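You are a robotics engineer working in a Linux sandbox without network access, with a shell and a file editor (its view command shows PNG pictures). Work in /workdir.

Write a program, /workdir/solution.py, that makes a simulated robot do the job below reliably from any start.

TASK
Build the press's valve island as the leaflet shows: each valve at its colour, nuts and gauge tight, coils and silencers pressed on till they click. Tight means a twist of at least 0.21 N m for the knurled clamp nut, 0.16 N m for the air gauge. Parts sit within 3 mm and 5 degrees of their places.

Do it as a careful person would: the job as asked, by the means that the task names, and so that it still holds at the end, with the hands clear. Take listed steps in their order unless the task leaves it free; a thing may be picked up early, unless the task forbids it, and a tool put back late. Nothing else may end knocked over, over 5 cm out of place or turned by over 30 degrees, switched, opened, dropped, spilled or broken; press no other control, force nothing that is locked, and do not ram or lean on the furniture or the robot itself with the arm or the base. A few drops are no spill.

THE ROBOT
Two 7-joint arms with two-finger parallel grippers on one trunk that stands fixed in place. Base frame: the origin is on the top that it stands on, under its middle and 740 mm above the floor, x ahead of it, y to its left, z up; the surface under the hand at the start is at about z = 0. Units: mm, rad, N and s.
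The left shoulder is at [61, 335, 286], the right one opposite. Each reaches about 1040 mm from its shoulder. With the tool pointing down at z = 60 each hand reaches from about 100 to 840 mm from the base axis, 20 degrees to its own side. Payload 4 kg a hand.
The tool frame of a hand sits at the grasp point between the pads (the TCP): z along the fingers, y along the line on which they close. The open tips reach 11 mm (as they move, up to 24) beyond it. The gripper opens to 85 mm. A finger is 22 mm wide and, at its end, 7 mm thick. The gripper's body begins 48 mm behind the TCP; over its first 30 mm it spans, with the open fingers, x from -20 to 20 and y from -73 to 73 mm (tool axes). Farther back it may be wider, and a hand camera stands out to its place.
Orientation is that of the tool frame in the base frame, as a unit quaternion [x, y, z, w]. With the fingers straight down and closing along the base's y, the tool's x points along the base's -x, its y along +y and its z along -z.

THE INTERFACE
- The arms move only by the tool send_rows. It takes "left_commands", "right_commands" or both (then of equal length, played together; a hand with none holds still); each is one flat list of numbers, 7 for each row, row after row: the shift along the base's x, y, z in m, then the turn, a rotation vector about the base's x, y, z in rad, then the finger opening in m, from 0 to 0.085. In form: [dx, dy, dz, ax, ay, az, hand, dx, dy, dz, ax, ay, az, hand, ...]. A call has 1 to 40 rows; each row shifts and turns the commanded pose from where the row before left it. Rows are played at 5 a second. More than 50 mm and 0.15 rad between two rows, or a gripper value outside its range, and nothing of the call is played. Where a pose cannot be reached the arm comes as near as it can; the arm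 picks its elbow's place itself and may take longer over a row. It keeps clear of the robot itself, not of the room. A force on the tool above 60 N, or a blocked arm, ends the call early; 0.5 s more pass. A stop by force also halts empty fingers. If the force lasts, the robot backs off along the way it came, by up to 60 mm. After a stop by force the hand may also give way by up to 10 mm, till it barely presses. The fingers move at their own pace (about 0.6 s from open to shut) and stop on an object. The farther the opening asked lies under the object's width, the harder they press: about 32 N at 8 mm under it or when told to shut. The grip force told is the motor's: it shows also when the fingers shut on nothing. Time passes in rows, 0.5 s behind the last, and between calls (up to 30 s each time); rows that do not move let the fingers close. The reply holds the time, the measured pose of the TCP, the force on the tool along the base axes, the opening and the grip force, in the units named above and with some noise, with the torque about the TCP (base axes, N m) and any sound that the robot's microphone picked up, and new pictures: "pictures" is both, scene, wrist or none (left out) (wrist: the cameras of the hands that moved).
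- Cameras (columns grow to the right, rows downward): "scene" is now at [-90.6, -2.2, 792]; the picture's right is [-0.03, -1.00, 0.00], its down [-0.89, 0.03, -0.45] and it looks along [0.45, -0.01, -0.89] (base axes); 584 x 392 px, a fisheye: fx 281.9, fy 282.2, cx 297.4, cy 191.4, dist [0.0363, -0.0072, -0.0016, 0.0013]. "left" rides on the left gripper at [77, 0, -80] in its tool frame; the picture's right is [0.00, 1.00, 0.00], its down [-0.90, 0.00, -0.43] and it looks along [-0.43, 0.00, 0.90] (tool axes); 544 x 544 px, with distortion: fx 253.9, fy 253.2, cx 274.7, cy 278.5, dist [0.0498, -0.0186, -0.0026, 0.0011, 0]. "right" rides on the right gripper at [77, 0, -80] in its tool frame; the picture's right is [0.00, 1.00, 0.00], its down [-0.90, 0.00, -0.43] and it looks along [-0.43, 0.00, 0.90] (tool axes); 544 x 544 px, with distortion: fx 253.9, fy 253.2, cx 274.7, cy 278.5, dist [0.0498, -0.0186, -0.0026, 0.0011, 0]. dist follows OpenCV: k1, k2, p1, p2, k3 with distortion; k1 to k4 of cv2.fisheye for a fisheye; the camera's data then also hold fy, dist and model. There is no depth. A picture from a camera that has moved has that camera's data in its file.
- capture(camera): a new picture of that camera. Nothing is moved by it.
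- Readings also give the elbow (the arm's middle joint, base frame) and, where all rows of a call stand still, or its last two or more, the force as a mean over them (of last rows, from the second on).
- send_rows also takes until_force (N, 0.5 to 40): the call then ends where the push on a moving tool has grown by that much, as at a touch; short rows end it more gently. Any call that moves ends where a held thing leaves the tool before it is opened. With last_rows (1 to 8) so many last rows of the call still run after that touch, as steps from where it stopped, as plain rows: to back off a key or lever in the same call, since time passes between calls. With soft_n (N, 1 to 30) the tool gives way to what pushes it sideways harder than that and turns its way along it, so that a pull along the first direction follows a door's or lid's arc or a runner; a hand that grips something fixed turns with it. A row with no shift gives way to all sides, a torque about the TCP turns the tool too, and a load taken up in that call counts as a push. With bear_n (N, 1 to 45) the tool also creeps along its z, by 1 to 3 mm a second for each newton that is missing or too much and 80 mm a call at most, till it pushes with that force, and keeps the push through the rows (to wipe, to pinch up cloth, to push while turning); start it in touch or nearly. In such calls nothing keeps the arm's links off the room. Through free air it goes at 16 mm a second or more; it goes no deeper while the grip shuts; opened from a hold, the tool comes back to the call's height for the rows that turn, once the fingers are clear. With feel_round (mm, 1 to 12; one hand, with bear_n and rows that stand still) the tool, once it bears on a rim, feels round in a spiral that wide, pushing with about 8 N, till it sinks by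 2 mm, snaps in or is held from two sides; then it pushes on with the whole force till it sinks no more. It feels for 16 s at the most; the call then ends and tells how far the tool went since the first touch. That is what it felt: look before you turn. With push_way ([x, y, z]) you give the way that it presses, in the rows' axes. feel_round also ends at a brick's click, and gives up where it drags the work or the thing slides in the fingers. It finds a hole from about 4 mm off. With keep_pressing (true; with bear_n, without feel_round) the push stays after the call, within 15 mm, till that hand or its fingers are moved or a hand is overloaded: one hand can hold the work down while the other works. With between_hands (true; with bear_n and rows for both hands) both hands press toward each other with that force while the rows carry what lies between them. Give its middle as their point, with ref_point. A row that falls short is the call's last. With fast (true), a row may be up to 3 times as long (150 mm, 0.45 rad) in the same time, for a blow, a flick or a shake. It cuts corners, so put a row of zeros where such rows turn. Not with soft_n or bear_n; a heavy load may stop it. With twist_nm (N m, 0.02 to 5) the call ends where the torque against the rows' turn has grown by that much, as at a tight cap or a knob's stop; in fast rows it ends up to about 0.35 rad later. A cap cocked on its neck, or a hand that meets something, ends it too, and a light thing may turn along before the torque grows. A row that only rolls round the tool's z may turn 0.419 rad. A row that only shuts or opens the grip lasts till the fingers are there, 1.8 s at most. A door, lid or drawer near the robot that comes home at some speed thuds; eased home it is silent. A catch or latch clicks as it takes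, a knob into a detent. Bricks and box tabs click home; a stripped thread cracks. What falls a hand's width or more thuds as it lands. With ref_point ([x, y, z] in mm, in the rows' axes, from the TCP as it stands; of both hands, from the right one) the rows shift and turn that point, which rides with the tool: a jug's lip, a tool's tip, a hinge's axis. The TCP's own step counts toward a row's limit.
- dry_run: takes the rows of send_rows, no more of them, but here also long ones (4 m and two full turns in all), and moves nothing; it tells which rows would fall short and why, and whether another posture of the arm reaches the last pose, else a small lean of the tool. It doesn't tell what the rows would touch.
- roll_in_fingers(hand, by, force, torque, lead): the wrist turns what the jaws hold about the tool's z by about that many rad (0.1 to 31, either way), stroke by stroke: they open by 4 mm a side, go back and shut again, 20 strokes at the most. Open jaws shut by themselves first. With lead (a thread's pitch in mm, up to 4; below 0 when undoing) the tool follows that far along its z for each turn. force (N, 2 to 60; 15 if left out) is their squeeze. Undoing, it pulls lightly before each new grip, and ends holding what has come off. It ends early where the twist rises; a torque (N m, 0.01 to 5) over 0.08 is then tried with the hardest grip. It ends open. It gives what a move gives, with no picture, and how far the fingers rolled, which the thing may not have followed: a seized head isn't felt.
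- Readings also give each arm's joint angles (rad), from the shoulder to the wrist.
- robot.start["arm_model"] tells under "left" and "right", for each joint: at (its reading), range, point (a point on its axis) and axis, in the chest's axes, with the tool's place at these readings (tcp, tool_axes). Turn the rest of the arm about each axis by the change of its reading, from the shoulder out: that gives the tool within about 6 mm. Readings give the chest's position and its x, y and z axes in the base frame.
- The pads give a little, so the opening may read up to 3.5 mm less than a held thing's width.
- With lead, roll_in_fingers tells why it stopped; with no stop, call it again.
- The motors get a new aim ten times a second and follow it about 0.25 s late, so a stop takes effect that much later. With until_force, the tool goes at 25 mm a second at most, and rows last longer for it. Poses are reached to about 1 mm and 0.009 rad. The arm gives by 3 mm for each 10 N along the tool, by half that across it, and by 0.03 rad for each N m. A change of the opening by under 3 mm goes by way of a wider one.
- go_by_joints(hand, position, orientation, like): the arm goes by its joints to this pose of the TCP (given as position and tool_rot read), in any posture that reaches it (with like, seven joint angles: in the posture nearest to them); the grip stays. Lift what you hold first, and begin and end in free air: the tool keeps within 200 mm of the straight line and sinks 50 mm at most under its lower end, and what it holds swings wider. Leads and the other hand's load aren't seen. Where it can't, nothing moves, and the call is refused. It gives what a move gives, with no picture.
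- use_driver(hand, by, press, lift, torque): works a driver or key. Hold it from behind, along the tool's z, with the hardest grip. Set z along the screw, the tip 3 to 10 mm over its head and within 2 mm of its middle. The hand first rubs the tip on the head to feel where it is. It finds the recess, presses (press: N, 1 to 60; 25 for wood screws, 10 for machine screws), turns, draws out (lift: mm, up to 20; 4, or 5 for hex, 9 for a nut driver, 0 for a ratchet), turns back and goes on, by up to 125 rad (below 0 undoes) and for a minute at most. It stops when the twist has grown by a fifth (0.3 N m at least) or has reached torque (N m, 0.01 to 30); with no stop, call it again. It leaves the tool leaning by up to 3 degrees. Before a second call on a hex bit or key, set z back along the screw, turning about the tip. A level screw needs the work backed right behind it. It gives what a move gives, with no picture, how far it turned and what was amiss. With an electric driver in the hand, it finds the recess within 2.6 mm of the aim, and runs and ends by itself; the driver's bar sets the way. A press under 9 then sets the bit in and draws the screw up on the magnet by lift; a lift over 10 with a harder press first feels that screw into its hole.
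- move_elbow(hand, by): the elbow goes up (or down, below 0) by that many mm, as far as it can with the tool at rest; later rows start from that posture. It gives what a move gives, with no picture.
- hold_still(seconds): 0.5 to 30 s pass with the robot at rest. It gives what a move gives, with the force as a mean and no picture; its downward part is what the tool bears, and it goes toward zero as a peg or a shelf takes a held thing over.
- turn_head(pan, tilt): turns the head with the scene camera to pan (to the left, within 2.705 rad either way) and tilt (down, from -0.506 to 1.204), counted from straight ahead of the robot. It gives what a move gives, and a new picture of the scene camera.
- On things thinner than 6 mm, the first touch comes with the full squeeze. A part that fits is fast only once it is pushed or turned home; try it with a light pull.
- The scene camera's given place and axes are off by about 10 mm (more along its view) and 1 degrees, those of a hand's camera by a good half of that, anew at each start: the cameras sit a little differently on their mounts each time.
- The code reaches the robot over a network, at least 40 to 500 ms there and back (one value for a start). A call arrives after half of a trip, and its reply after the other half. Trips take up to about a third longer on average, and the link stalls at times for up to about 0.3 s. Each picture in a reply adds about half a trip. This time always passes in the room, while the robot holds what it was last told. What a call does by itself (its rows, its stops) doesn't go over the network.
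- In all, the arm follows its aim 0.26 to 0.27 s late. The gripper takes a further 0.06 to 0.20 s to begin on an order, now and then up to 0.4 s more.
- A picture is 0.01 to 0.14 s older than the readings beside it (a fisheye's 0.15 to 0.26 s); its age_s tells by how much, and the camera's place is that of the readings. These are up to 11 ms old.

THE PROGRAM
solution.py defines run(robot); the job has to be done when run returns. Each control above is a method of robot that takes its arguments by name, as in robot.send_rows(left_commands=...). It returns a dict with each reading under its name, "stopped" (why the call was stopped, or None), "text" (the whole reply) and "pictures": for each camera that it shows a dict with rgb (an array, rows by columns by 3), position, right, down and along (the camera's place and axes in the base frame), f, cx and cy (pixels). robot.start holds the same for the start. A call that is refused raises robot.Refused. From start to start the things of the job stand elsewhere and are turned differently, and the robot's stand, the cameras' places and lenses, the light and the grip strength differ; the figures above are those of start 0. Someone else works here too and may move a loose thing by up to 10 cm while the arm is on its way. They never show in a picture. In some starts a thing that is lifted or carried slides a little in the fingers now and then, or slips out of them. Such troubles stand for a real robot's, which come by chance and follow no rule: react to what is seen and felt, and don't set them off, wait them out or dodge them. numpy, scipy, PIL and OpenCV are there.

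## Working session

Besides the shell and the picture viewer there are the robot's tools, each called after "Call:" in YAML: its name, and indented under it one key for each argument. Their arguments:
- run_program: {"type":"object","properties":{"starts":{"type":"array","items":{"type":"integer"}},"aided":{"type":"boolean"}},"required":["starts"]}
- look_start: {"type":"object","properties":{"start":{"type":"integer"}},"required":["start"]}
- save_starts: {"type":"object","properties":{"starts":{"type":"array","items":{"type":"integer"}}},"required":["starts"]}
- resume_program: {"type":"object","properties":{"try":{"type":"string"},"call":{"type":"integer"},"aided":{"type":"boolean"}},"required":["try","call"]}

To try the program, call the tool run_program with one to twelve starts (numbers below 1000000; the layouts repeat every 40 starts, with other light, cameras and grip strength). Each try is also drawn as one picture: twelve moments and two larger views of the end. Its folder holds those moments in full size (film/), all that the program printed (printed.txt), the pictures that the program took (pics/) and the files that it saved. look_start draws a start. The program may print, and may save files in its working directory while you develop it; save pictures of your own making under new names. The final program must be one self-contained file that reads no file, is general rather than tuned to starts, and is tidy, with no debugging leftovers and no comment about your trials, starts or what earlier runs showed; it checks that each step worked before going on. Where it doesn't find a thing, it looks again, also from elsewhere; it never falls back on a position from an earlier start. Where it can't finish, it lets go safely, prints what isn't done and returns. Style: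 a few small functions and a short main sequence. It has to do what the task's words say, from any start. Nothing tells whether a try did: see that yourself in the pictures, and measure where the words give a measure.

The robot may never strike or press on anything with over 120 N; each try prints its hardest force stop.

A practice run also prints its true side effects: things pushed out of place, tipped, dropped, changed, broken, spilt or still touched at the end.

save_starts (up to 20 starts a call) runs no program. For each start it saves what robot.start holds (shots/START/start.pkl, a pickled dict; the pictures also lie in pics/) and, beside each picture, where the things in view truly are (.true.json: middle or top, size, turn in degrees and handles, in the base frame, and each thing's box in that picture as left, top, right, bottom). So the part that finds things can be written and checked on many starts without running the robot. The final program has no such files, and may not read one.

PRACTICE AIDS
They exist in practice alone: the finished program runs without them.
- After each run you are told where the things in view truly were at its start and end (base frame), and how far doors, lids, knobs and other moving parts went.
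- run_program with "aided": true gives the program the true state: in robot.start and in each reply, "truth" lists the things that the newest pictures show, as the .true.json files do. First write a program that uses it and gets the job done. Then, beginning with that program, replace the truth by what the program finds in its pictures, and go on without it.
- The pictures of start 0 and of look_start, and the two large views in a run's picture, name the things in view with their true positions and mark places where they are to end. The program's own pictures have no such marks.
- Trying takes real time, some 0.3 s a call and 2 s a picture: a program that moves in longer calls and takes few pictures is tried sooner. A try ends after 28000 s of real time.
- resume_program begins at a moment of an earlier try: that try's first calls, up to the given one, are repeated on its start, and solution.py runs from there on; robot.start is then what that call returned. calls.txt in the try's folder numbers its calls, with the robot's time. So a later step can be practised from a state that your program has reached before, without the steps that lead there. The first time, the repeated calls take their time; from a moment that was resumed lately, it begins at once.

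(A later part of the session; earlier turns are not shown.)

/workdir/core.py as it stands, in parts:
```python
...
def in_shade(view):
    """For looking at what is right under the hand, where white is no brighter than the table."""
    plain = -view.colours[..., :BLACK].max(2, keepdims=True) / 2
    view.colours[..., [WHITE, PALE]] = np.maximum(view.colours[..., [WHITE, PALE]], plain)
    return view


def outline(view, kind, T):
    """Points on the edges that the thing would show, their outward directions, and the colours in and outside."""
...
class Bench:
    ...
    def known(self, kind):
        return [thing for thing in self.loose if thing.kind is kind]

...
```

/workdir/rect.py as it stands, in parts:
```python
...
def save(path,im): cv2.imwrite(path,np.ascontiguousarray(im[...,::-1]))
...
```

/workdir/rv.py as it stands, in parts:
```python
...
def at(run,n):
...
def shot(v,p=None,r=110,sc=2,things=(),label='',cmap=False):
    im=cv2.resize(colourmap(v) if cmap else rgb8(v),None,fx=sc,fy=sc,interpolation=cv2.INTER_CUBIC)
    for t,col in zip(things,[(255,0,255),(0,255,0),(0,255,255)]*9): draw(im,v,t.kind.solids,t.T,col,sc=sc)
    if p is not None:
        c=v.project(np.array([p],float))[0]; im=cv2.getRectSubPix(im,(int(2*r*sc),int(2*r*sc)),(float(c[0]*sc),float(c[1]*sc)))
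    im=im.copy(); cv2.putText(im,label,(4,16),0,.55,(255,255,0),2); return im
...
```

Call:
run_program:
  starts: [1,7,4,5,8,10,21,24,13,14,15,18]
  aided: true

```text
start 1: the program ran to its end; ended at 2079 s after 589 calls; force stops 0; side effects: none; picture: runs/018_start1/film.png
truly, at the start (base frame, mm): throttle plate middle [390.0, -23.0, 6.0], turned -60.0 degrees; blue valve middle [287.0, 355.0, 24.0], turned 155.0 degrees; throttle plate middle [443.0, 138.0, 6.0], turned -111.0 degrees; red valve middle [415.0, 277.0, 24.0], turned -87.0 degrees; throttle plate middle [115.0, 148.0, 6.0], turned -65.0 degrees; green valve middle [287.0, 494.0, 24.0], turned 54.0 degrees; throttle plate middle [388.0, 461.0, 6.0], turned 146.0 degrees; yellow valve middle [379.0, 391.0, 24.0], turned -102.0 degrees; black clamp bar middle [577.0, 354.0, 5.0], turned 29.0 degrees; black coil middle [380.0, -84.0, 16.0], turned 158.0 degrees; black coil middle [230.0, -214.0, 16.0], turned -138.0 degrees; black coil middle [403.0, -202.0, 16.0], turned 33.0 degrees; black coil middle [204.0, -393.0, 16.0], turned 77.0 degrees; knurled clamp nut middle [491.0, -153.0, 7.0], turned 71.0 degrees; white silencer middle [468.0, -12.0, 24.0], turned 31.0 degrees; knurled clamp nut middle [460.0, -237.0, 7.0], turned -108.0 degrees
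truly, at the end (base frame, mm): throttle plate middle [275.0, 71.0, 40.0], turned -90.0 degrees; blue valve middle [274.0, 110.0, 70.0], turned -89.0 degrees; throttle plate middle [275.0, 110.0, 40.0], turned -90.0 degrees; red valve middle [274.0, 70.0, 70.0], turned -90.0 degrees; throttle plate middle [275.0, -10.0, 40.0], turned -90.0 degrees; green valve middle [275.0, 30.0, 70.0], turned -90.0 degrees; throttle plate middle [275.0, 30.0, 40.0], turned 90.0 degrees; yellow valve middle [274.0, -10.0, 70.0], turned -90.0 degrees; black clamp bar middle [261.0, 51.0, 79.0], turned -90.0 degrees; black coil middle [288.0, 110.0, 90.0], turned 121.0 degrees; black coil middle [289.0, 31.0, 90.0], turned -48.0 degrees; black coil middle [288.0, 70.0, 90.0], turned 123.0 degrees; black coil middle [288.0, -10.0, 90.0], turned 32.0 degrees; knurled clamp nut middle [261.0, 150.0, 91.0], turned 112.0 degrees; white silencer middle [300.0, -108.0, 60.0], turned -14.0 degrees; knurled clamp nut middle [261.0, -50.0, 91.0], turned 16.0 degrees
^^
RuntimeError: dev: too many troubles

17 fitted ['6:#193 it slipped out of the fingers', '6:#200 it does not sit right', '6:#210 it slipped out of the fingers', '6:#224 no hand can get there', '7:#257 it slipped out of the fingers', '7:#271 no hand can get there', '7:#291 no hand can get there', '11:#391 it slipped out of the fingers', '12:#438 no hand can get there', '12:#456 no hand can get there', '17:#571 it slipped out of the fingers', '17:#578 it does not sit right']
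sim 2079 s, real 3113 s, cpu 269 s, calls 588

start 7: the program ran to its end; ended at 1712 s after 448 calls; force stops 0; side effects: none; picture: runs/018_start7/film.png
truly, at the start (base frame, mm): throttle plate middle [180.0, 253.0, 6.0], turned -110.0 degrees; blue valve middle [411.0, 373.0, 24.0], turned -91.0 degrees; throttle plate middle [425.0, 521.0, 6.0], turned 52.0 degrees; red valve middle [474.0, 169.0, 24.0], turned -24.0 degrees; throttle plate middle [288.0, 295.0, 6.0], turned 8.0 degrees; green valve middle [281.0, 380.0, 24.0], turned 51.0 degrees; throttle plate middle [587.0, 339.0, 6.0], turned -62.0 degrees; yellow valve middle [368.0, 274.0, 24.0], turned -77.0 degrees; black clamp bar middle [442.0, 26.0, 5.0], turned 49.0 degrees; black coil middle [177.0, -232.0, 16.0], turned 61.0 degrees; black coil middle [276.0, -247.0, 16.0], turned 68.0 degrees; black coil middle [189.0, -352.0, 16.0], turned -171.0 degrees; knurled clamp nut middle [413.0, -213.0, 7.0], turned 45.0 degrees; white silencer middle [381.0, -145.0, 24.0], turned 44.0 degrees; knurled clamp nut middle [608.0, -322.0, 7.0], turned 157.0 degrees; white silencer middle [525.0, -267.0, 24.0], turned 168.0 degrees
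truly, at the end (base frame, mm): black coil middle [289.0, -60.0, 90.0], turned 159.0 degrees
The valve island is built.
18 fitted ['0:#54 it has been moved', '0:#62 there is none within reach', '0:#75 no hand can get there', '0:#107 it does not sit right']
sim 1712 s, real 2484 s, cpu 198 s, calls 448

start 4: the program ran to its end; ended at 1483 s after 398 calls; force stops 0; side effects: none; picture: runs/018_start4/film.png
truly, at the start (base frame, mm): throttle plate middle [546.0, 386.0, 6.0], turned -176.0 degrees; blue valve middle [563.0, 469.0, 24.0], turned -117.0 degrees; throttle plate middle [382.0, 463.0, 6.0], turned 117.0 degrees; red valve middle [254.0, 371.0, 24.0], turned -88.0 degrees; throttle plate middle [461.0, 143.0, 6.0], turned 2.0 degrees; green valve middle [463.0, 359.0, 24.0], turned -116.0 degrees; yellow valve middle [355.0, 376.0, 24.0], turned -86.0 degrees; black clamp bar middle [425.0, 256.0, 5.0], turned -2.0 degrees; black coil middle [291.0, -177.0, 16.0], turned 133.0 degrees; black coil middle [135.0, -144.0, 16.0], turned 141.0 degrees; black coil middle [225.0, -226.0, 16.0], turned -51.0 degrees; black coil middle [102.0, -251.0, 16.0], turned 10.0 degrees; knurled clamp nut middle [373.0, -98.0, 7.0], turned 62.0 degrees; white silencer middle [472.0, -30.0, 24.0], turned -170.0 degrees; knurled clamp nut middle [479.0, -210.0, 7.0], turned -60.0 degrees; white silencer middle [399.0, -179.0, 24.0], turned 97.0 degrees
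truly, at the end (base frame, mm): throttle plate middle [275.0, 30.0, 40.0], turned 90.0 degrees; throttle plate middle [276.0, 70.0, 40.0], turned 90.0 degrees; red valve middle [275.0, 70.0, 70.0], turned -90.0 degrees; green valve middle [275.0, 30.0, 70.0], turned -91.0 degrees; throttle plate middle [275.0, -10.0, 40.0], turned -90.0 degrees; yellow valve middle [275.0, -10.0, 70.0], turned -90.0 degrees; black clamp bar middle [261.0, 50.0, 79.0], turned -90.0 degrees; black coil middle [289.0, 30.0, 90.0], turned 179.0 degrees; black coil middle [289.0, 70.0, 90.0], turned -5.0 degrees; black coil middle [289.0, -9.0, 90.0], turned 40.0 degrees; white silencer middle [250.0, -108.0, 60.0], turned 176.0 degrees; knurled clamp nut middle [261.0, -50.0, 91.0], turned -131.0 degrees; white silencer middle [300.0, -108.0, 60.0], turned 112.0 degrees
The valve island is built.
18 fitted []
sim 1483 s, real 2167 s, cpu 174 s, calls 398

start 5: the program ran to its end; ended at 1725 s after 432 calls; force stops 0; side effects: none; picture: runs/018_start5/film.png
truly, at the start (base frame, mm): throttle plate middle [148.0, 271.0, 6.0], turned 29.0 degrees; blue valve middle [435.0, 341.0, 24.0], turned -61.0 degrees; throttle plate middle [250.0, 264.0, 6.0], turned -51.0 degrees; red valve middle [384.0, 121.0, 24.0], turned -51.0 degrees; throttle plate middle [429.0, 204.0, 6.0], turned 92.0 degrees; green valve middle [356.0, 347.0, 24.0], turned 45.0 degrees; throttle plate middle [110.0, 55.0, 6.0], turned -80.0 degrees; yellow valve middle [430.0, 258.0, 24.0], turned 92.0 degrees; black clamp bar middle [525.0, 325.0, 5.0], turned 72.0 degrees; black coil middle [172.0, -205.0, 16.0], turned -22.0 degrees; black coil middle [276.0, -374.0, 16.0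], turned -115.0 degrees; black coil middle [266.0, -307.0, 16.0], turned -91.0 degrees; black coil middle [293.0, -462.0, 16.0], turned -47.0 degrees; knurled clamp nut middle [450.0, -239.0, 7.0], turned -1.0 degrees; white silencer middle [409.0, -307.0, 24.0], turned -47.0 degrees; knurled clamp nut middle [480.0, -420.0, 7.0], turned -16.0 degrees
truly, at the end (base frame, mm): throttle plate middle [275.0, -110.0, 40.0], turned 90.0 degrees; blue valve middle [274.0, 10.0, 70.0], turned -89.0 degrees; red valve middle [275.0, -30.0, 70.0], turned -90.0 degrees; throttle plate middle [275.0, -30.0, 40.0], turned 90.0 degrees; green valve middle [276.0, -70.0, 70.0], turned -90.0 degrees; throttle plate middle [274.0, -70.0, 40.0], turned 90.0 degrees; yellow valve middle [275.0, -110.0, 70.0], turned -90.0 degrees; black clamp bar middle [262.0, -50.0, 79.0], turned 90.0 degrees; black coil middle [290.0, -70.0, 90.0], turned 23.0 degrees; black coil middle [289.0, -110.0, 90.0], turned -176.0 degrees; black coil middle [289.0, -30.0, 90.0], turned -46.0 degrees; knurled clamp nut middle [261.0, 50.0, 91.0], turned -29.0 degrees; white silencer middle [300.0, -208.0, 60.0], turned -46.0 degrees; knurled clamp nut middle [261.0, -150.0, 91.0], turned -41.0 degrees; air gauge middle [275.0, 105.0, 54.0], turned 21.0 degrees
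The valve island is built.
18 fitted ['3:#107 it slipped out of the fingers', '4:#131 the robot refused: it found no way there', '5:#164 no hand can get there']
sim 1724 s, real 2534 s, cpu 178 s, calls 429

start 8: the program ran to its end; ended at 1892 s after 533 calls; force stops 0; side effects: none; picture: runs/018_start8/film.png
truly, at the start (base frame, mm): throttle plate middle [269.0, 256.0, 6.0], turned -98.0 degrees; blue valve middle [360.0, 156.0, 24.0], turned -77.0 degrees; throttle plate middle [109.0, 188.0, 6.0], turned -138.0 degrees; red valve middle [406.0, 92.0, 24.0], turned -72.0 degrees; throttle plate middle [372.0, -26.0, 6.0], turned 86.0 degrees; green valve middle [161.0, 365.0, 24.0], turned -87.0 degrees; throttle plate middle [518.0, 203.0, 6.0], turned 166.0 degrees; yellow valve middle [236.0, 165.0, 24.0], turned 83.0 degrees; black clamp bar middle [354.0, 441.0, 5.0], turned 12.0 degrees; black coil middle [74.0, -247.0, 16.0], turned 48.0 degrees; black coil middle [185.0, -426.0, 16.0], turned -86.0 degrees; black coil middle [209.0, -565.0, 16.0], turned 77.0 degrees; knurled clamp nut middle [453.0, -215.0, 7.0], turned -30.0 degrees; white silencer middle [395.0, -315.0, 24.0], turned 143.0 degrees; knurled clamp nut middle [369.0, -446.0, 7.0], turned 84.0 degrees; white silencer middle [248.0, -371.0, 24.0], turned -179.0 degrees
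truly, at the end (base frame, mm): throttle plate middle [225.0, -119.0, 40.0], turned -90.0 degrees; blue valve middle [226.0, -40.0, 70.0], turned -91.0 degrees; throttle plate middle [225.0, -40.0, 40.0], turned -90.0 degrees; red valve middle [226.0, -80.0, 70.0], turned -91.0 degrees; throttle plate middle [225.0, -81.0, 40.0], turned 90.0 degrees; green valve middle [225.0, -121.0, 70.0], turned -90.0 degrees; throttle plate middle [225.0, -160.0, 40.0], turned 90.0 degrees; yellow valve middle [225.0, -161.0, 70.0], turned -90.0 degrees; black clamp bar middle [212.0, -101.0, 79.0], turned -90.0 degrees; black coil middle [239.0, -161.0, 90.0], turned -58.0 degrees; black coil middle [240.0, -80.0, 90.0], turned -100.0 degrees; black coil middle [239.0, -121.0, 90.0], turned 31.0 degrees; white silencer middle [200.0, -258.0, 60.0], turned -7.0 degrees; knurled clamp nut middle [211.0, -200.0, 91.0], turned 119.0 degrees; white silencer middle [250.0, -258.0, 60.0], turned 180.0 degrees
The valve island is built.
18 fitted ['0:#58 no hand can get there', '0:#90 it does not sit right', '7:#214 no hand can get there', '11:#319 it does not sit right', '11:#342 it does not sit right', '12:#362 no hand can get there', '13:#408 no hand can get there', '14:#437 the robot refused: it found no way there']
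sim 1892 s, real 2788 s, cpu 219 s, calls 530

start 10: the program ran to its end; ended at 1736 s after 468 calls; force stops 0; side effects: none; picture: runs/018_start10/film.png
truly, at the start (base frame, mm): throttle plate middle [368.0, -87.0, 6.0], turned -115.0 degrees; blue valve middle [301.0, 220.0, 24.0], turned -41.0 degrees; throttle plate middle [173.0, 69.0, 6.0], turned -90.0 degrees; red valve middle [279.0, 53.0, 24.0], turned 14.0 degrees; throttle plate middle [299.0, 328.0, 6.0], turned 129.0 degrees; green valve middle [401.0, 254.0, 24.0], turned -14.0 degrees; throttle plate middle [331.0, 141.0, 6.0], turned 90.0 degrees; yellow valve middle [195.0, 160.0, 24.0], turned -77.0 degrees; black clamp bar middle [497.0, 236.0, 5.0], turned -117.0 degrees; black coil middle [118.0, -274.0, 16.0], turned 67.0 degrees; black coil middle [228.0, -519.0, 16.0], turned -79.0 degrees; black coil middle [19.0, -515.0, 16.0], turned 40.0 degrees; black coil middle [56.0, -648.0, 16.0], turned 103.0 degrees; knurled clamp nut middle [357.0, -373.0, 7.0], turned -154.0 degrees; white silencer middle [315.0, -280.0, 24.0], turned -120.0 degrees; knurled clamp nut middle [470.0, -451.0, 7.0], turned 22.0 degrees
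truly, at the end (base frame, mm): throttle plate middle [225.0, -220.0, 40.0], turned -90.0 degrees; throttle plate middle [225.0, -260.0, 40.0], turned 90.0 degrees; green valve middle [225.0, -220.0, 70.0], turned -90.0 degrees; throttle plate middle [225.0, -180.0, 40.0], turned 90.0 degrees; yellow valve middle [224.0, -260.0, 70.0], turned -90.0 degrees; black clamp bar middle [212.0, -201.0, 79.0], turned 90.0 degrees; black coil middle [238.0, -260.0, 90.0], turned 82.0 degrees; black coil middle [239.0, -220.0, 90.0], turned -171.0 degrees; white silencer middle [250.0, -358.0, 60.0], turned -166.0 degrees; knurled clamp nut middle [211.0, -300.0, 91.0], turned 82.0 degrees; white silencer middle [200.0, -358.0, 60.0], turned -90.0 degrees
The valve island is built.
18 fitted ['10:#246 it has been moved', '11:#290 it does not sit right', '15:#388 the robot refused: it found no way there']
sim 1736 s, real 2577 s, cpu 189 s, calls 465

start 21: the program ran to its end; ended at 1810 s after 512 calls; force stops 0; side effects: none; picture: runs/018_start21/film.png
truly, at the start (base frame, mm): throttle plate middle [433.0, 101.0, 6.0], turned 89.0 degrees; blue valve middle [544.0, 498.0, 24.0], turned -148.0 degrees; throttle plate middle [87.0, 561.0, 6.0], turned 26.0 degrees; red valve middle [428.0, 309.0, 24.0], turned -93.0 degrees; throttle plate middle [181.0, 327.0, 6.0], turned -165.0 degrees; green valve middle [511.0, 572.0, 24.0], turned -91.0 degrees; yellow valve middle [289.0, 532.0, 24.0], turned -75.0 degrees; black clamp bar middle [208.0, 463.0, 5.0], turned 178.0 degrees; black coil middle [238.0, -115.0, 16.0], turned -143.0 degrees; black coil middle [287.0, -160.0, 16.0], turned -167.0 degrees; black coil middle [176.0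, -171.0, 16.0], turned -84.0 degrees; black coil middle [167.0, -302.0, 16.0], turned 88.0 degrees; knurled clamp nut middle [417.0, -13.0, 7.0], turned 69.0 degrees; white silencer middle [468.0, -29.0, 24.0], turned -74.0 degrees; knurled clamp nut middle [639.0, -77.0, 7.0], turned 78.0 degrees; white silencer middle [382.0, -145.0, 24.0], turned -99.0 degrees
truly, at the end (base frame, mm): throttle plate middle [275.0, 90.0, 40.0], turned -90.0 degrees; green valve middle [274.0, 130.0, 70.0], turned -90.0 degrees; throttle plate middle [275.0, 130.0, 40.0], turned 90.0 degrees; yellow valve middle [275.0, 90.0, 70.0], turned -90.0 degrees; black clamp bar middle [261.0, 150.0, 79.0], turned 90.0 degrees; black coil middle [289.0, 90.0, 90.0], turned -128.0 degrees; white silencer middle [300.0, -8.0, 60.0], turned -75.0 degrees; knurled clamp nut middle [261.0, 50.0, 91.0], turned 125.0 degrees; white silencer middle [250.0, -8.0, 60.0], turned -68.0 degrees
The valve island is built.
18 fitted ['0:#60 it slipped out of the fingers', '0:#86 it does not sit right', '2:#121 no hand can get there', '5:#196 no hand can get there', '8:#274 it slipped out of the fingers', '15:#445 it slipped out of the fingers', '15:#459 no hand can get there', '15:#461 it slipped out of the fingers']
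sim 1810 s, real 2668 s, cpu 212 s, calls 512

start 24: the program ran to its end; ended at 1907 s after 543 calls; force stops 0; side effects: none; picture: runs/018_start24/film.png
truly, at the start (base frame, mm): throttle plate middle [340.0, -18.0, 6.0], turned -167.0 degrees; blue valve middle [199.0, 442.0, 24.0], turned -160.0 degrees; throttle plate middle [207.0, 663.0, 6.0], turned 105.0 degrees; red valve middle [422.0, 199.0, 24.0], turned -29.0 degrees; green valve middle [366.0, 491.0, 24.0], turned -125.0 degrees; throttle plate middle [27.0, 196.0, 6.0], turned -27.0 degrees; yellow valve middle [349.0, 403.0, 24.0], turned -107.0 degrees; black clamp bar middle [459.0, 493.0, 5.0], turned -80.0 degrees; black coil middle [87.0, -102.0, 16.0], turned -151.0 degrees; black coil middle [159.0, -167.0, 16.0], turned -80.0 degrees; black coil middle [239.0, -194.0, 16.0], turned -40.0 degrees; black coil middle [183.0, -413.0, 16.0], turned 87.0 degrees; knurled clamp nut middle [455.0, -45.0, 7.0], turned 44.0 degrees; white silencer middle [343.0, -88.0, 24.0], turned -76.0 degrees; knurled clamp nut middle [472.0, -263.0, 7.0], turned -70.0 degrees; white silencer middle [404.0, -239.0, 24.0], turned -57.0 degrees
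truly, at the end (base frame, mm): throttle plate middle [225.0, 40.0, 40.0], turned 90.0 degrees; yellow valve middle [225.0, 40.0, 70.0], turned -90.0 degrees; black clamp bar middle [211.0, 99.0, 79.0], turned -90.0 degrees; black coil middle [239.0, 119.0, 90.0], turned -79.0 degrees; black coil middle [238.0, 160.0, 90.0], turned -60.0 degrees; black coil middle [239.0, 40.0, 90.0], turned 178.0 degrees; knurled clamp nut middle [211.0, 0.0, 91.0], turned 63.0 degrees; white silencer middle [250.0, -58.0, 60.0], turned -75.0 degrees; white silencer middle [200.0, -58.0, 60.0], turned -131.0 degrees
The valve island is built.
18 fitted ['0:#82 it does not sit right', '2:#130 it has been moved', '12:#380 it does not go onto its seat', '12:#398 no hand can get there', '15:#474 it slipped out of the fingers', '15:#483 it does not sit right']
sim 1907 s, real 2898 s, cpu 233 s, calls 543

start 13: the program ran to its end; ended at 1152 s after 281 calls; force stops 0; side effects: none; picture: runs/018_start13/film.png
truly, at the start (base frame, mm): throttle plate middle [195.0, 392.0, 6.0], turned -107.0 degrees; blue valve middle [220.0, 480.0, 24.0], turned -29.0 degrees; throttle plate middle [292.0, 590.0, 6.0], turned -58.0 degrees; red valve middle [278.0, 320.0, 24.0], turned 99.0 degrees; throttle plate middle [391.0, 120.0, 6.0], turned 55.0 degrees; green valve middle [179.0, 603.0, 24.0], turned 116.0 degrees; yellow valve middle [312.0, 392.0, 24.0], turned -36.0 degrees; black clamp bar middle [416.0, 390.0, 5.0], turned -111.0 degrees; black coil middle [200.0, -159.0, 16.0], turned 134.0 degrees; black coil middle [95.0, -153.0, 16.0], turned -112.0 degrees; black coil middle [112.0, -199.0, 16.0], turned -171.0 degrees; black coil middle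 [193.0, -272.0, 16.0], turned 53.0 degrees; knurled clamp nut middle [374.0, -82.0, 7.0], turned 61.0 degrees; white silencer middle [385.0, -176.0, 24.0], turned 124.0 degrees; knurled clamp nut middle [417.0, -301.0, 7.0], turned -101.0 degrees; white silencer middle [305.0, -220.0, 28.0], turned -90.0 degrees
truly, at the end (base frame, mm): throttle plate middle [224.0, 80.0, 40.0], turned 90.0 degrees; throttle plate middle [225.0, 120.0, 40.0], turned -90.0 degrees; throttle plate middle [224.0, 160.0, 40.0], turned 90.0 degrees; throttle plate middle [80.0, 420.0, 6.0], turned 149.0 degrees; black coil middle [95.0, -153.0, 16.0], turned -112.0 degrees; black coil middle [112.0, -199.0, 16.0], turned -171.0 degrees; black coil middle [193.0, -272.0, 16.0], turned 53.0 degrees
^^
RuntimeError: dev: too many troubles

4 fitted ['3:#126 the hand does not get there', '4:#161 it has been moved', '4:#169 it has been moved', '4:#177 it has been moved', '4:#185 it has been moved', '4:#193 it has been moved', '4:#201 it has been moved', '4:#209 it has been moved', '4:#217 it has been moved', '4:#225 it has been moved', '4:#233 it has been moved', '4:#241 it has been moved']
sim 1152 s, real 1512 s, cpu 151 s, calls 281

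start 14: the program ran to its end; ended at 1810 s after 516 calls; force stops 0; side effects: none; picture: runs/018_start14/film.png
truly, at the start (base frame, mm): throttle plate middle [247.0, 456.0, 6.0], turned 3.0 degrees; blue valve middle [448.0, 297.0, 24.0], turned -60.0 degrees; throttle plate middle [154.0, 191.0, 6.0], turned 118.0 degrees; red valve middle [381.0, 269.0, 24.0], turned -163.0 degrees; throttle plate middle [425.0, 167.0, 6.0], turned 132.0 degrees; green valve middle [382.0, 589.0, 24.0], turned 121.0 degrees; throttle plate middle [173.0, 288.0, 6.0], turned -102.0 degrees; yellow valve middle [313.0, 435.0, 24.0], turned -64.0 degrees; black clamp bar middle [523.0, 470.0, 5.0], turned 105.0 degrees; black coil middle [162.0, -136.0, 16.0], turned 132.0 degrees; black coil middle [103.0, -201.0, 16.0], turned 8.0 degrees; black coil middle [208.0, -300.0, 16.0], turned 57.0 degrees; black coil middle [183.0, -418.0, 16.0], turned -96.0 degrees; knurled clamp nut middle [411.0, -144.0, 7.0], turned 147.0 degrees; white silencer middle [328.0, -217.0, 24.0], turned 127.0 degrees; knurled clamp nut middle [481.0, -284.0, 7.0], turned -31.0 degrees
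truly, at the end (base frame, mm): throttle plate middle [275.0, -10.0, 40.0], turned -90.0 degrees; yellow valve middle [275.0, -10.0, 70.0], turned -90.0 degrees; black clamp bar middle [261.0, 49.0, 79.0], turned 90.0 degrees; black coil middle [290.0, 31.0, 90.0], turned 45.0 degrees; black coil middle [289.0, -9.0, 90.0], turned -146.0 degrees; knurled clamp nut middle [261.0, 150.0, 91.0], turned 162.0 degrees; white silencer middle [300.0, -108.0, 60.0], turned 98.0 degrees; knurled clamp nut middle [261.0, -50.0, 91.0], turned 36.0 degrees; white silencer middle [250.0, -108.0, 60.0], turned 165.0 degrees
The valve island is built.
18 fitted ['4:#158 no hand can get there', '12:#384 it does not go onto its seat']
sim 1810 s, real 2961 s, cpu 206 s, calls 516

start 15: the program ran to its end; ended at 1800 s after 460 calls; force stops 0; side effects: none; picture: runs/018_start15/film.png
truly, at the start (base frame, mm): throttle plate middle [75.0, 234.0, 6.0], turned -58.0 degrees; blue valve middle [218.0, 190.0, 24.0], turned 134.0 degrees; throttle plate middle [471.0, 26.0, 6.0], turned 117.0 degrees; red valve middle [296.0, 113.0, 24.0], turned 6.0 degrees; throttle plate middle [176.0, 331.0, 6.0], turned 133.0 degrees; green valve middle [352.0, 275.0, 24.0], turned -10.0 degrees; throttle plate middle [489.0, -45.0, 6.0], turned -130.0 degrees; yellow valve middle [369.0, 107.0, 24.0], turned -69.0 degrees; black clamp bar middle [533.0, 190.0, 5.0], turned 65.0 degrees; black coil middle [164.0, -283.0, 16.0], turned -12.0 degrees; black coil middle [247.0, -398.0, 16.0], turned -139.0 degrees; black coil middle [286.0, -536.0, 16.0], turned -65.0 degrees; knurled clamp nut middle [428.0, -365.0, 7.0], turned 149.0 degrees; white silencer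 middle [304.0, -393.0, 24.0], turned -45.0 degrees; knurled clamp nut middle [513.0, -415.0, 7.0], turned -115.0 degrees; white silencer middle [309.0, -483.0, 24.0], turned -66.0 degrees
truly, at the end (base frame, mm): throttle plate middle [275.0, -210.0, 40.0], turned 90.0 degrees; red valve middle [275.0, -131.0, 70.0], turned -90.0 degrees; green valve middle [275.0, -171.0, 70.0], turned -90.0 degrees; yellow valve middle [275.0, -210.0, 70.0], turned -90.0 degrees; black clamp bar middle [261.0, -149.0, 79.0], turned 90.0 degrees; black coil middle [289.0, -171.0, 90.0], turned -72.0 degrees; black coil middle [289.0, -210.0, 90.0], turned 153.0 degrees; white silencer middle [300.0, -308.0, 60.0], turned -45.0 degrees; knurled clamp nut middle [261.0, -250.0, 91.0], turned -67.0 degrees; white silencer middle [250.0, -308.0, 60.0], turned -36.0 degrees
The valve island is built.
18 fitted ['0:#74 it does not sit right', '4:#144 no hand can get there', '7:#208 it slipped out of the fingers', '8:#237 it slipped out of the fingers']
sim 1800 s, real 2658 s, cpu 206 s, calls 460

start 18: the program ran to its end; ended at 1897 s after 530 calls; force stops 0; side effects: none; picture: runs/018_start18/film.png
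truly, at the start (base frame, mm): throttle plate middle [466.0, 16.0, 6.0], turned -81.0 degrees; throttle plate middle [152.0, 358.0, 6.0], turned 126.0 degrees; red valve middle [501.0, 278.0, 24.0], turned -169.0 degrees; throttle plate middle [537.0, 457.0, 6.0], turned 133.0 degrees; green valve middle [293.0, 548.0, 24.0], turned -61.0 degrees; throttle plate middle [346.0, 341.0, 6.0], turned -43.0 degrees; yellow valve middle [357.0, 436.0, 24.0], turned 157.0 degrees; black clamp bar middle [469.0, 456.0, 5.0], turned 91.0 degrees; black coil middle [160.0, -30.0, 16.0], turned -97.0 degrees; black coil middle [366.0, -113.0, 16.0], turned 168.0 degrees; black coil middle [181.0, -296.0, 16.0], turned 168.0 degrees; black coil middle [211.0, -418.0, 16.0], turned -62.0 degrees; knurled clamp nut middle [506.0, -34.0, 7.0], turned -103.0 degrees; white silencer middle [304.0, -165.0, 8.0], turned -88.0 degrees; knurled clamp nut middle [500.0, -180.0, 7.0], turned 22.0 degrees; white silencer middle [249.0, -235.0, 24.0], turned 174.0 degrees
truly, at the end (base frame, mm): throttle plate middle [276.0, 40.0, 40.0], turned -90.0 degrees; red valve middle [276.0, 121.0, 70.0], turned -90.0 degrees; green valve middle [275.0, 80.0, 70.0], turned -89.0 degrees; yellow valve middle [274.0, 41.0, 70.0], turned -90.0 degrees; black clamp bar middle [262.0, 99.0, 79.0], turned 90.0 degrees; black coil middle [290.0, 160.0, 90.0], turned -141.0 degrees; black coil middle [288.0, 40.0, 90.0], turned 1.0 degrees; black coil middle [290.0, 121.0, 90.0], turned 168.0 degrees; black coil middle [289.0, 80.0, 90.0], turned -122.0 degrees; white silencer middle [250.0, -58.0, 60.0], turned -151.0 degrees; knurled clamp nut middle [261.0, 0.0, 91.0], turned 54.0 degrees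; white silencer middle [300.0, -58.0, 60.0], turned 174.0 degrees
The valve island is built.
18 fitted ['0:#59 it slipped out of the fingers', '0:#86 it does not sit right', '2:#122 it has been moved', '3:#151 no hand can get there', '4:#184 no hand can get there', '13:#395 it slipped out of the fingers', '13:#402 the robot refused: it found no way there', '13:#413 the robot refused: it found no way there']
sim 1897 s, real 2802 s, cpu 232 s, calls 524
```

```bash
cd /workdir && cat lg.sh && sh lg.sh 018_start13 3 40 200 && sh lg.sh 018_start13 4 60 200
```

```text
# usage: lg.sh RUN FITSTEP [maxlines] [width] [from-pattern] : condensed log of one step
awk -v k="$2" '/^FIT/{on=($2==k)} on' runs/$1/log.txt | grep -A9999 "${5:-FIT}" | grep -v "travel.swing.*\] $\|settle.shift.* g[0-9.]* $\|set_fingers\|look.look\|let_go.shift" | sed "s/the commanded pose now lies on the row's line, as far along as the tool got/TOUCH/; s/gain, or is held from two sides; the commanded pose is now the measured one//; s/tool went since the first touch//; s/the twist at the wrist rose to the//; s/; the commanded pose is now the measured one//; s/force=15 torqu=0.3 lead=1.25//" | cut -c1-${4:-200} | head -${3:-40}
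FIT 3 throttle plate call 113 t 477
 plan throttle plate (194.2 391.0 0.1 y73 t0) q1.00 right w 56 (193.5 388.7 24.5 y73 t-15)
 seen bar 416,390 t0 q0.91; greenV 179,602 t0 q0.91; yellowV 311,392 t0 q1.00; plate 194,390 t0 q1.00; blueV 219,479 t0 q0.94
 plan throttle plate (194.3 390.9 0.1 y73 t0) q1.00 right w 56 (193.7 388.6 24.5 y73 t-15)
   #122 510s r settle.shift n25 until=5 (193.3 388.2 33.1 y73 t-15) F[0, 0, 0] g66.6 ['right hand out of reach, approached as far as the arm can: row 24 (row 24: the arm would meet the other arm; s']
   #123 511s r settle.shift n2 until=5 (193.2 388.1 33.1 y73 t-15) F[0, 0, 0] g66.6 ['right hand out of reach, approached as far as the arm can: row 1 (row 1: the arm would meet the other arm; sho']
   #124 512s r settle.shift n2 until=5 (193.2 388.1 33.0 y73 t-15) F[0, 0, -1] g66.6 ['right hand out of reach, approached as far as the arm can: row 1 (row 1: the arm would meet the other arm; sho']
   #125 513s r settle.shift n2 until=5 (193.3 388.1 33.1 y73 t-15) F[1, 0, 0] g66.6 ['right hand out of reach, approached as far as the arm can: row 1 (row 1: the arm would meet the other arm; sho']
   #126 514s r settle.shift n2 until=5 (193.3 388.1 33.1 y73 t-15) F[0, -1, 0] g66.6 ['right hand out of reach, approached as far as the arm can: row 1 (row 1: the arm would meet the other arm; sho']
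TROUBLE Blocked the hand does not get there
   #127 516s r rise.shift n4  (193.3 388.2 149.0 y73 t-15) F[0, 0, -1] g66.6 
 plan throttle plate (194.3 390.9 0.1 y73 t0) q1.00 left w 56 (195.7 395.3 25.2 y73 t-30)
 seen plate 79,419 t0 q1.00; redV 278,320 t0 q0.96; plate 194,391 t0 q1.00; yellowV 311,392 t0 q0.98; blueV 220,481 t0 q0.91
 plan throttle plate (194.8 391.7 0.1 y73 t0) q1.00 left w 56 (196.1 396.2 25.2 y73 t-30)
 exam pick (194.7 391.3 0.1 y73 t0) q0.96 moved [-0.0, -0.4, 0.0]
   #140 562s l rise.shift n5  (195.3 395.6 150.6 y74 t-30) F[0, 1, 0] g56.0 
 held (225.0 79.7 125.1 y-90 t0) q1.00 in hand [5.0, -0.0, 19.6]
   #146 581s l push_home.shift n19 until=4 (224.3 74.3 59.3 y-90 t-30) F[1, 0, 0] g56.0 TOUCH
 held (224.3 79.8 33.8 y-90 t0) q0.87 in hand [5.0, -0.0, 19.6]
   #150 588s l rise.shift n3  (222.7 63.9 149.2 y-90 t-30) F[0, 0, 0] g66.7 
 onseat [-0.2, -0.1, -1.3]
FIT 4 throttle plate call 153 t 594
 plan throttle plate (80.0 419.5 0.1 y149 t0) q1.00 left w 22 (85.0 427.9 27.4 y59 t-45)
 seen greenV 178,602 t0 q0.95; blueV 219,479 t0 q0.89; plate 80,419 t0 q1.00
 plan throttle plate (80.1 419.5 0.1 y149 t0) q1.00 left w 22 (85.1 427.9 27.4 y59 t-45)
 exam pick (79.4 419.0 0.1 y149 t0) q0.00 moved [-0.7, -0.5, 0.0]
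TROUBLE Blocked it has been moved
   #162 630s l rise.shift n5  (83.7 428.1 150.0 y60 t-45) F[-1, 0, 1] g32.1 
 plan throttle plate (80.1 419.5 0.1 y149 t0) q1.00 left w 22 (85.1 427.9 27.4 y59 t-45)
 seen plate 80,419 t0 q1.00; greenV 178,602 t0 q0.99; blueV 219,479 t0 q0.92
 plan throttle plate (80.5 419.2 0.1 y150 t0) q1.00 left w 22 (85.4 427.7 27.4 y60 t-45)
 exam pick (80.0 419.9 0.1 y149 t0) q0.00 moved [-0.5, 0.7, 0.0]
TROUBLE Blocked it has been moved
   #170 664s l rise.shift n5  (85.5 427.8 149.9 y59 t-45) F[0, 0, 0] g31.4 
 plan throttle plate (80.5 419.2 0.1 y150 t0) q1.00 left w 22 (85.4 427.7 27.4 y60 t-45)
 seen plate 80,419 t0 q1.00; greenV 178,602 t0 q0.99; blueV 219,479 t0 q0.91
 plan throttle plate (80.1 419.3 0.1 y149 t0) q1.00 left w 22 (85.1 427.7 27.4 y59 t-45)
 exam pick (80.2 420.5 0.1 y149 t0) q0.00 moved [0.1, 1.2, 0.0]
TROUBLE Blocked it has been moved
   #178 700s l rise.shift n5  (85.3 426.7 150.6 y59 t-45) F[0, 1, -1] g32.4 
 plan throttle plate (80.1 419.3 0.1 y149 t0) q1.00 left w 22 (85.1 427.7 27.4 y59 t-45)
 seen plate 80,419 t0 q1.00; greenV 178,602 t0 q0.99; blueV 219,479 t0 q0.91
 plan throttle plate (80.1 419.1 0.1 y150 t0) q1.00 left w 22 (85.1 427.5 27.4 y60 t-45)
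 exam pick (79.9 419.3 0.1 y149 t0) q0.00 moved [-0.3, 0.2, 0.0]
TROUBLE Blocked it has been moved
   #186 735s l rise.shift n5  (84.6 426.2 149.2 y60 t-45) F[0, 1, 0] g31.4 
 plan throttle plate (80.1 419.1 0.1 y150 t0) q1.00 left w 22 (85.1 427.5 27.4 y60 t-45)
 seen plate 80,419 t0 q1.00; greenV 178,602 t0 q0.98; blueV 219,479 t0 q0.92
 plan throttle plate (80.2 419.2 0.1 y149 t0) q1.00 left w 22 (85.2 427.6 27.4 y59 t-45)
 exam pick (80.2 419.5 0.1 y149 t0) q0.00 moved [-0.0, 0.3, 0.0]
TROUBLE Blocked it has been moved
   #194 770s l rise.shift n5  (84.0 428.3 152.0 y59 t-45) F[0, 0, 0] g32.7 
 plan throttle plate (80.2 419.2 0.1 y149 t0) q1.00 left w 22 (85.2 427.6 27.4 y59 t-45)
 seen plate 80,419 t0 q1.00; greenV 178,602 t0 q0.99; blueV 219,479 t0 q0.92
 plan throttle plate (80.5 419.3 0.1 y149 t0) q1.00 left w 22 (85.5 427.8 27.4 y59 t-45)
 exam pick (79.9 419.6 0.1 y149 t0) q0.00 moved [-0.6, 0.3, 0.0]
TROUBLE Blocked it has been moved
   #202 805s l rise.shift n5  (84.1 428.4 149.4 y59 t-45) F[0, 1, 0] g31.9 
 plan throttle plate (80.5 419.3 0.1 y149 t0) q1.00 left w 22 (85.5 427.8 27.4 y59 t-45)
 seen plate 80,419 t0 q1.00; greenV 178,602 t0 q0.99; blueV 219,479 t0 q0.92
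 plan throttle plate (80.2 419.2 0.1 y149 t0) q1.00 left w 22 (85.1 427.6 27.4 y59 t-45)
 exam pick (79.8 419.7 0.1 y149 t0) q0.00 moved [-0.4, 0.5, 0.0]
TROUBLE Blocked it has been moved
   #210 841s l rise.shift n5  (84.8 428.0 149.5 y59 t-45) F[-1, 1, 1] g32.0 
 plan throttle plate (80.2 419.2 0.1 y149 t0) q1.00 left w 22 (85.1 427.6 27.4 y59 t-45)
 seen plate 80,419 t0 q1.00; greenV 178,602 t0 q0.98; blueV 219,479 t0 q0.92
 plan throttle plate (80.1 419.1 0.1 y149 t0) q1.00 left w 22 (85.1 427.6 27.4 y59 t-45)
 exam pick (80.1 420.1 0.1 y149 t0) q0.00 moved [0.0, 0.9, 0.0]
TROUBLE Blocked it has been moved
   #218 876s l rise.shift n5  (85.4 426.6 150.3 y60 t-45) F[0, 1, 0] g32.2 
 plan throttle plate (80.1 419.1 0.1 y149 t0) q1.00 left w 22 (85.1 427.6 27.4 y59 t-45)
 seen plate 80,419 t0 q1.00; greenV 178,602 t0 q0.98; blueV 219,480 t0 q0.90
 plan throttle plate (80.4 419.4 0.1 y149 t0) q1.00 left w 22 (85.4 427.8 27.4 y59 t-45)
 exam pick (80.5 420.7 0.1 y150 t0) q0.00 moved [0.1, 1.3, 0.0]
TROUBLE Blocked it has been moved
   #226 910s l rise.shift n5  (85.7 427.9 149.5 y59 t-45) F[0, 0, 0] g32.1 
 plan throttle plate (80.4 419.4 0.1 y149 t0) q1.00 left w 22 (85.4 427.8 27.4 y59 t-45)
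 seen plate 79,419 t0 q1.00; greenV 177,602 t0 q0.99; blueV 219,479 t0 q0.91
 plan throttle plate (80.0 419.2 0.1 y150 t0) q1.00 left w 22 (84.9 427.6 27.4 y60 t-45)
 exam pick (79.5 419.1 0.1 y149 t0) q0.00 moved [-0.5, -0.1, 0.0]
TROUBLE Blocked it has been moved
```

```bash
cd /workdir && cat rv.py tr.py
```

```text
"review pictures of a run: python3 rv.py RUN cols n n n ... (call numbers)"
import core as S, numpy as np, sys, cv2
from dev import *
from scipy.spatial.transform import Rotation
np.set_printoptions(suppress=True,linewidth=200,precision=1)
KINDS={k.name:k for k in S.PARTS+[S.RACK]}
def des(t): return t and S.Thing(KINDS[t[0]],*t[1:])
_logs={}
def entry(run,n):
    if run not in _logs: _logs[run]={l['n']:l for l in read(run) if l['call']!='fit'}
    return _logs[run][n]
def at(run,n):
    "bench and view at picture call n"
    l=entry(run,n); d=l['state']; b=fakebench(S); r=l['r']
    b.manifold,b.leaflet,b.rack,b.arm=d['manifold'],d['leaflet'],des(d['rack']),b.arms[d['arm']]
    b.loose,b.fitted=[des(t) for t in d['loose']],[des(t) for t in d['fitted']]
    for a,x in zip(b.arms,d['arms']): a.mount,a.opening,a.width,a.held=*x[:3],des(x[3]); a.note(r)
    a=b.arm; v=S.read_colours(S.View(r['pictures'][a.name],a.T,a.gap,a.mount),b.manifold,b.fixtures); v.truth=r.get('truth') or []
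    b.look=lambda: v
    return b,v
def shot(v,p=None,r=110,sc=2,things=(),label='',cmap=False):
    im=cv2.resize(colourmap(v) if cmap else rgb8(v),None,fx=sc,fy=sc,interpolation=cv2.INTER_CUBIC)
    for t,col in zip(things,[(255,0,255),(0,255,0),(0,255,255)]*9): draw(im,v,t.kind.solids,t.T,col,sc=sc)
    if p is not None:
        c=v.project(np.array([p],float))[0]; im=cv2.getRectSubPix(im,(int(2*r*sc),int(2*r*sc)),(float(c[0]*sc),float(c[1]*sc)))
    im=im.copy(); cv2.putText(im,label,(4,16),0,.55,(255,255,0),2); return im
if __name__=='__main__':
    run=sys.argv[1]; ims=[]
    for n in map(int,sys.argv[3:]):
        b,v=at(run,n); a=b.arm; near=sorted(v.truth,key=lambda t:np.linalg.norm(t['centre']-a.T[:3,3]))[:1]
        print(n,[(t['name'],t['centre'],t['yaw'],t['tilt']) for t in near])
        ims.append(shot(v,S.apply(a.T,np.array([0,0,25.]))[0],things=[S.Thing(a.held.kind,a.T@a.held.T)] if a.held else [],label=str(n)))
    save('pics/m.png',mont(ims,int(sys.argv[2])))
"truth of named things over the pictures of a run: tr.py RUN name from to"
from dev import *
import sys
run,name,a,b=sys.argv[1],sys.argv[2],int(sys.argv[3]),int(sys.argv[4]); last=None
for l in read(run):
    if l['call']!='fit' and a<=l['n']<=b and l['r'].get('pictures'):
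        h=list(l['r']['pictures'])[0]
        cur=[(t['centre'],t['yaw'],t['tilt']) for t in l['r'].get('truth') or [] if name in t['name']]
        if cur!=last: print(l['n'],l['stack'][-3:-1],np.round(l['r'].get(h+'_position',[0]),1),cur)
        last=cur
```

```bash
cd /workdir && python3 - <<'E'
from rv import *
b,v=at('018_start13',161)
t=b.known(S.PLATE)[0]
S.in_shade(v)
pts,n,c,sh=S.outline(v,t.kind,t.T); print(len(pts),sh,np.unique(c,axis=0,return_counts=True))
save('pics/m.png',mont([shot(v,t.middle,things=[t],sc=3,r=130),shot(v,t.middle,things=[t],sc=3,r=130,cmap=True)],2))
E
```

```text
111 0.925 (array([[ 0, 10],
       [ 7,  0],
       [ 7, 10]]), array([87, 19,  5]))
```

View /workdir/pics/m.png

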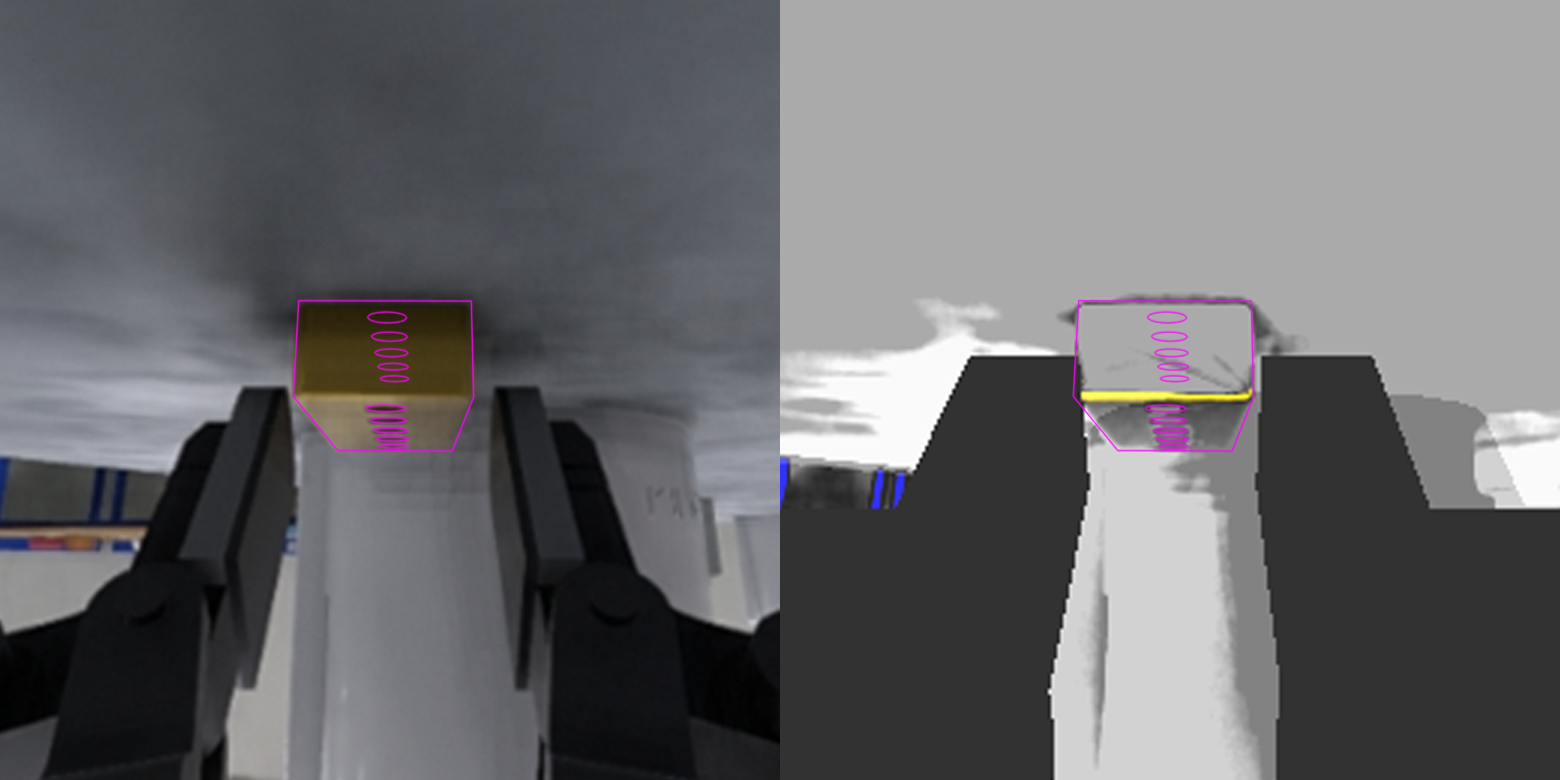

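```bash
cd /workdir && grep -n "TROUBLE\|^FIT" runs/018_start1/log.txt | tail -30; sh lg.sh 018_start1 17 60 200
```

```text
263:TROUBLE Lost it slipped out of the fingers
272:TROUBLE Failed it does not sit right
288:TROUBLE Lost it slipped out of the fingers
308:TROUBLE Failed no hand can get there
344:FIT 7 green valve call 250 t 811
356:TROUBLE Lost it slipped out of the fingers
376:TROUBLE Failed no hand can get there
405:TROUBLE Failed no hand can get there
445:FIT 8 yellow valve call 320 t 1004
472:FIT 9 clamp bar call 339 t 1050
500:FIT 10 clamp nut call 359 t 1100
533:FIT 11 clamp nut call 384 t 1305
545:TROUBLE Lost it slipped out of the fingers
583:FIT 12 clamp nut call 420 t 1572
593:FIT 12 coil call 428 t 1628
609:TROUBLE Failed no hand can get there
635:TROUBLE Failed no hand can get there
671:FIT 13 coil call 482 t 1766
694:FIT 14 coil call 498 t 1806
724:FIT 15 coil call 521 t 1860
754:FIT 16 silencer call 542 t 1921
778:FIT 17 silencer call 559 t 1959
795:TROUBLE Lost it slipped out of the fingers
804:TROUBLE Failed it does not sit right
808:TROUBLE Lost there is none within reach
812:TROUBLE Lost there is none within reach
816:TROUBLE Lost there is none within reach
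820:TROUBLE Lost there is none within reach
824:TROUBLE Lost there is none within reach
862:    if len(p.events) > _TROUBLES: raise RuntimeError('dev: too many troubles')
FIT 17 silencer call 559 t 1959
 plan silencer (387.0 -296.6 0.0 y0 t0) q0.85 right w 16 (387.0 -296.6 46.1 y30 t-0)
 seen silencer 386,-296 t0 q0.86
 plan silencer (386.2 -296.6 0.0 y0 t0) q0.86 right w 16 (386.2 -296.6 46.1 y30 t-0)
 exam pick (385.6 -296.9 0.0 y0 t0) q0.56 moved [-0.6, -0.4, 0.0]
   #570 1989s r rise.shift n5  (385.2 -296.6 171.2 y30 t-0) F[0, 0, -1] g15.8 
   #571 1992s r travel.swing n0  (253.1 -109.6 171.2 y30 t-0) F[0, 1, 0] g5.8 q[0.8, 0.2, -0.0, 2.2, 0.0, 0.8, -0.3] ): the held thing left the tool['heard: thud']
TROUBLE Lost it slipped out of the fingers
 onseat None
TROUBLE Failed it does not sit right
 seen silencer 324,-234 t89 q0.96
TROUBLE Lost there is none within reach
 seen 
TROUBLE Lost there is none within reach
 seen silencer 324,-234 t89 q0.93
TROUBLE Lost there is none within reach
 seen silencer 324,-234 t89 q0.87
TROUBLE Lost there is none within reach
 seen silencer 324,-234 t89 q0.90
TROUBLE Lost there is none within reach
Traceback (most recent call last):
  File "solution.py", line 1512, in _trying
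    try: yield
         ^^^^^
  File "solution.py", line 1395, in fit
    fetch(bench, seat, wanted)
    ~~~~~^^^^^^^^^^^^^^^^^^^^^
  File "solution.py", line 1384, in fetch
    pick(bench, *approach(bench, seat))
                 ~~~~~~~~^^^^^^^^^^^^^
  File "solution.py", line 1175, in approach
    thing, arm, width, goal = choose_grasp(bench, seat)
                              ~~~~~~~~~~~~^^^^^^^^^^^^^
  File "solution.py", line 1488, in _w
    r = old(*a, **k); after(r, *a, **k); return r
  File "solution.py", line 1167, in choose_grasp
    raise Lost("there is none within reach", options[0][1].middle if options else bench.arm.T[:3, 3])
<run_path>.Lost: there is none within reach

During handling of the above exception, another exception occurred:

Traceback (most recent call last):
  File "solution.py", line 1525, in run
    try: _run(p)
         ~~~~^^^
  File "solution.py", line 1440, in run
    fit(bench, seats[0], sum(seat.kind is seats[0].kind and not seat.started for seat in seats))
    ~~~^^^^^^^^^^^^^^^^^^^^^^^^^^^^^^^^^^^^^^^^^^^^^^^^^^^^^^^^^^^^^^^^^^^^^^^^^^^^^^^^^^^^^^^^^
  File "solution.py", line 1507, in _fit
    return oldfit(b, seat, *a)
  File "solution.py", line 1393, in fit
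    with bench.trying():
         ~~~~~~~~~~~~^^
  File "solution.py", line 1515, in _trying
    if len(p.events) > _TROUBLES: raise RuntimeError('dev: too many troubles')
                                  ^^^^^^^^^^^^^^^^^^^^^^^^^^^^^^^^^^^^^^^^^^^^
RuntimeError: dev: too many troubles
```

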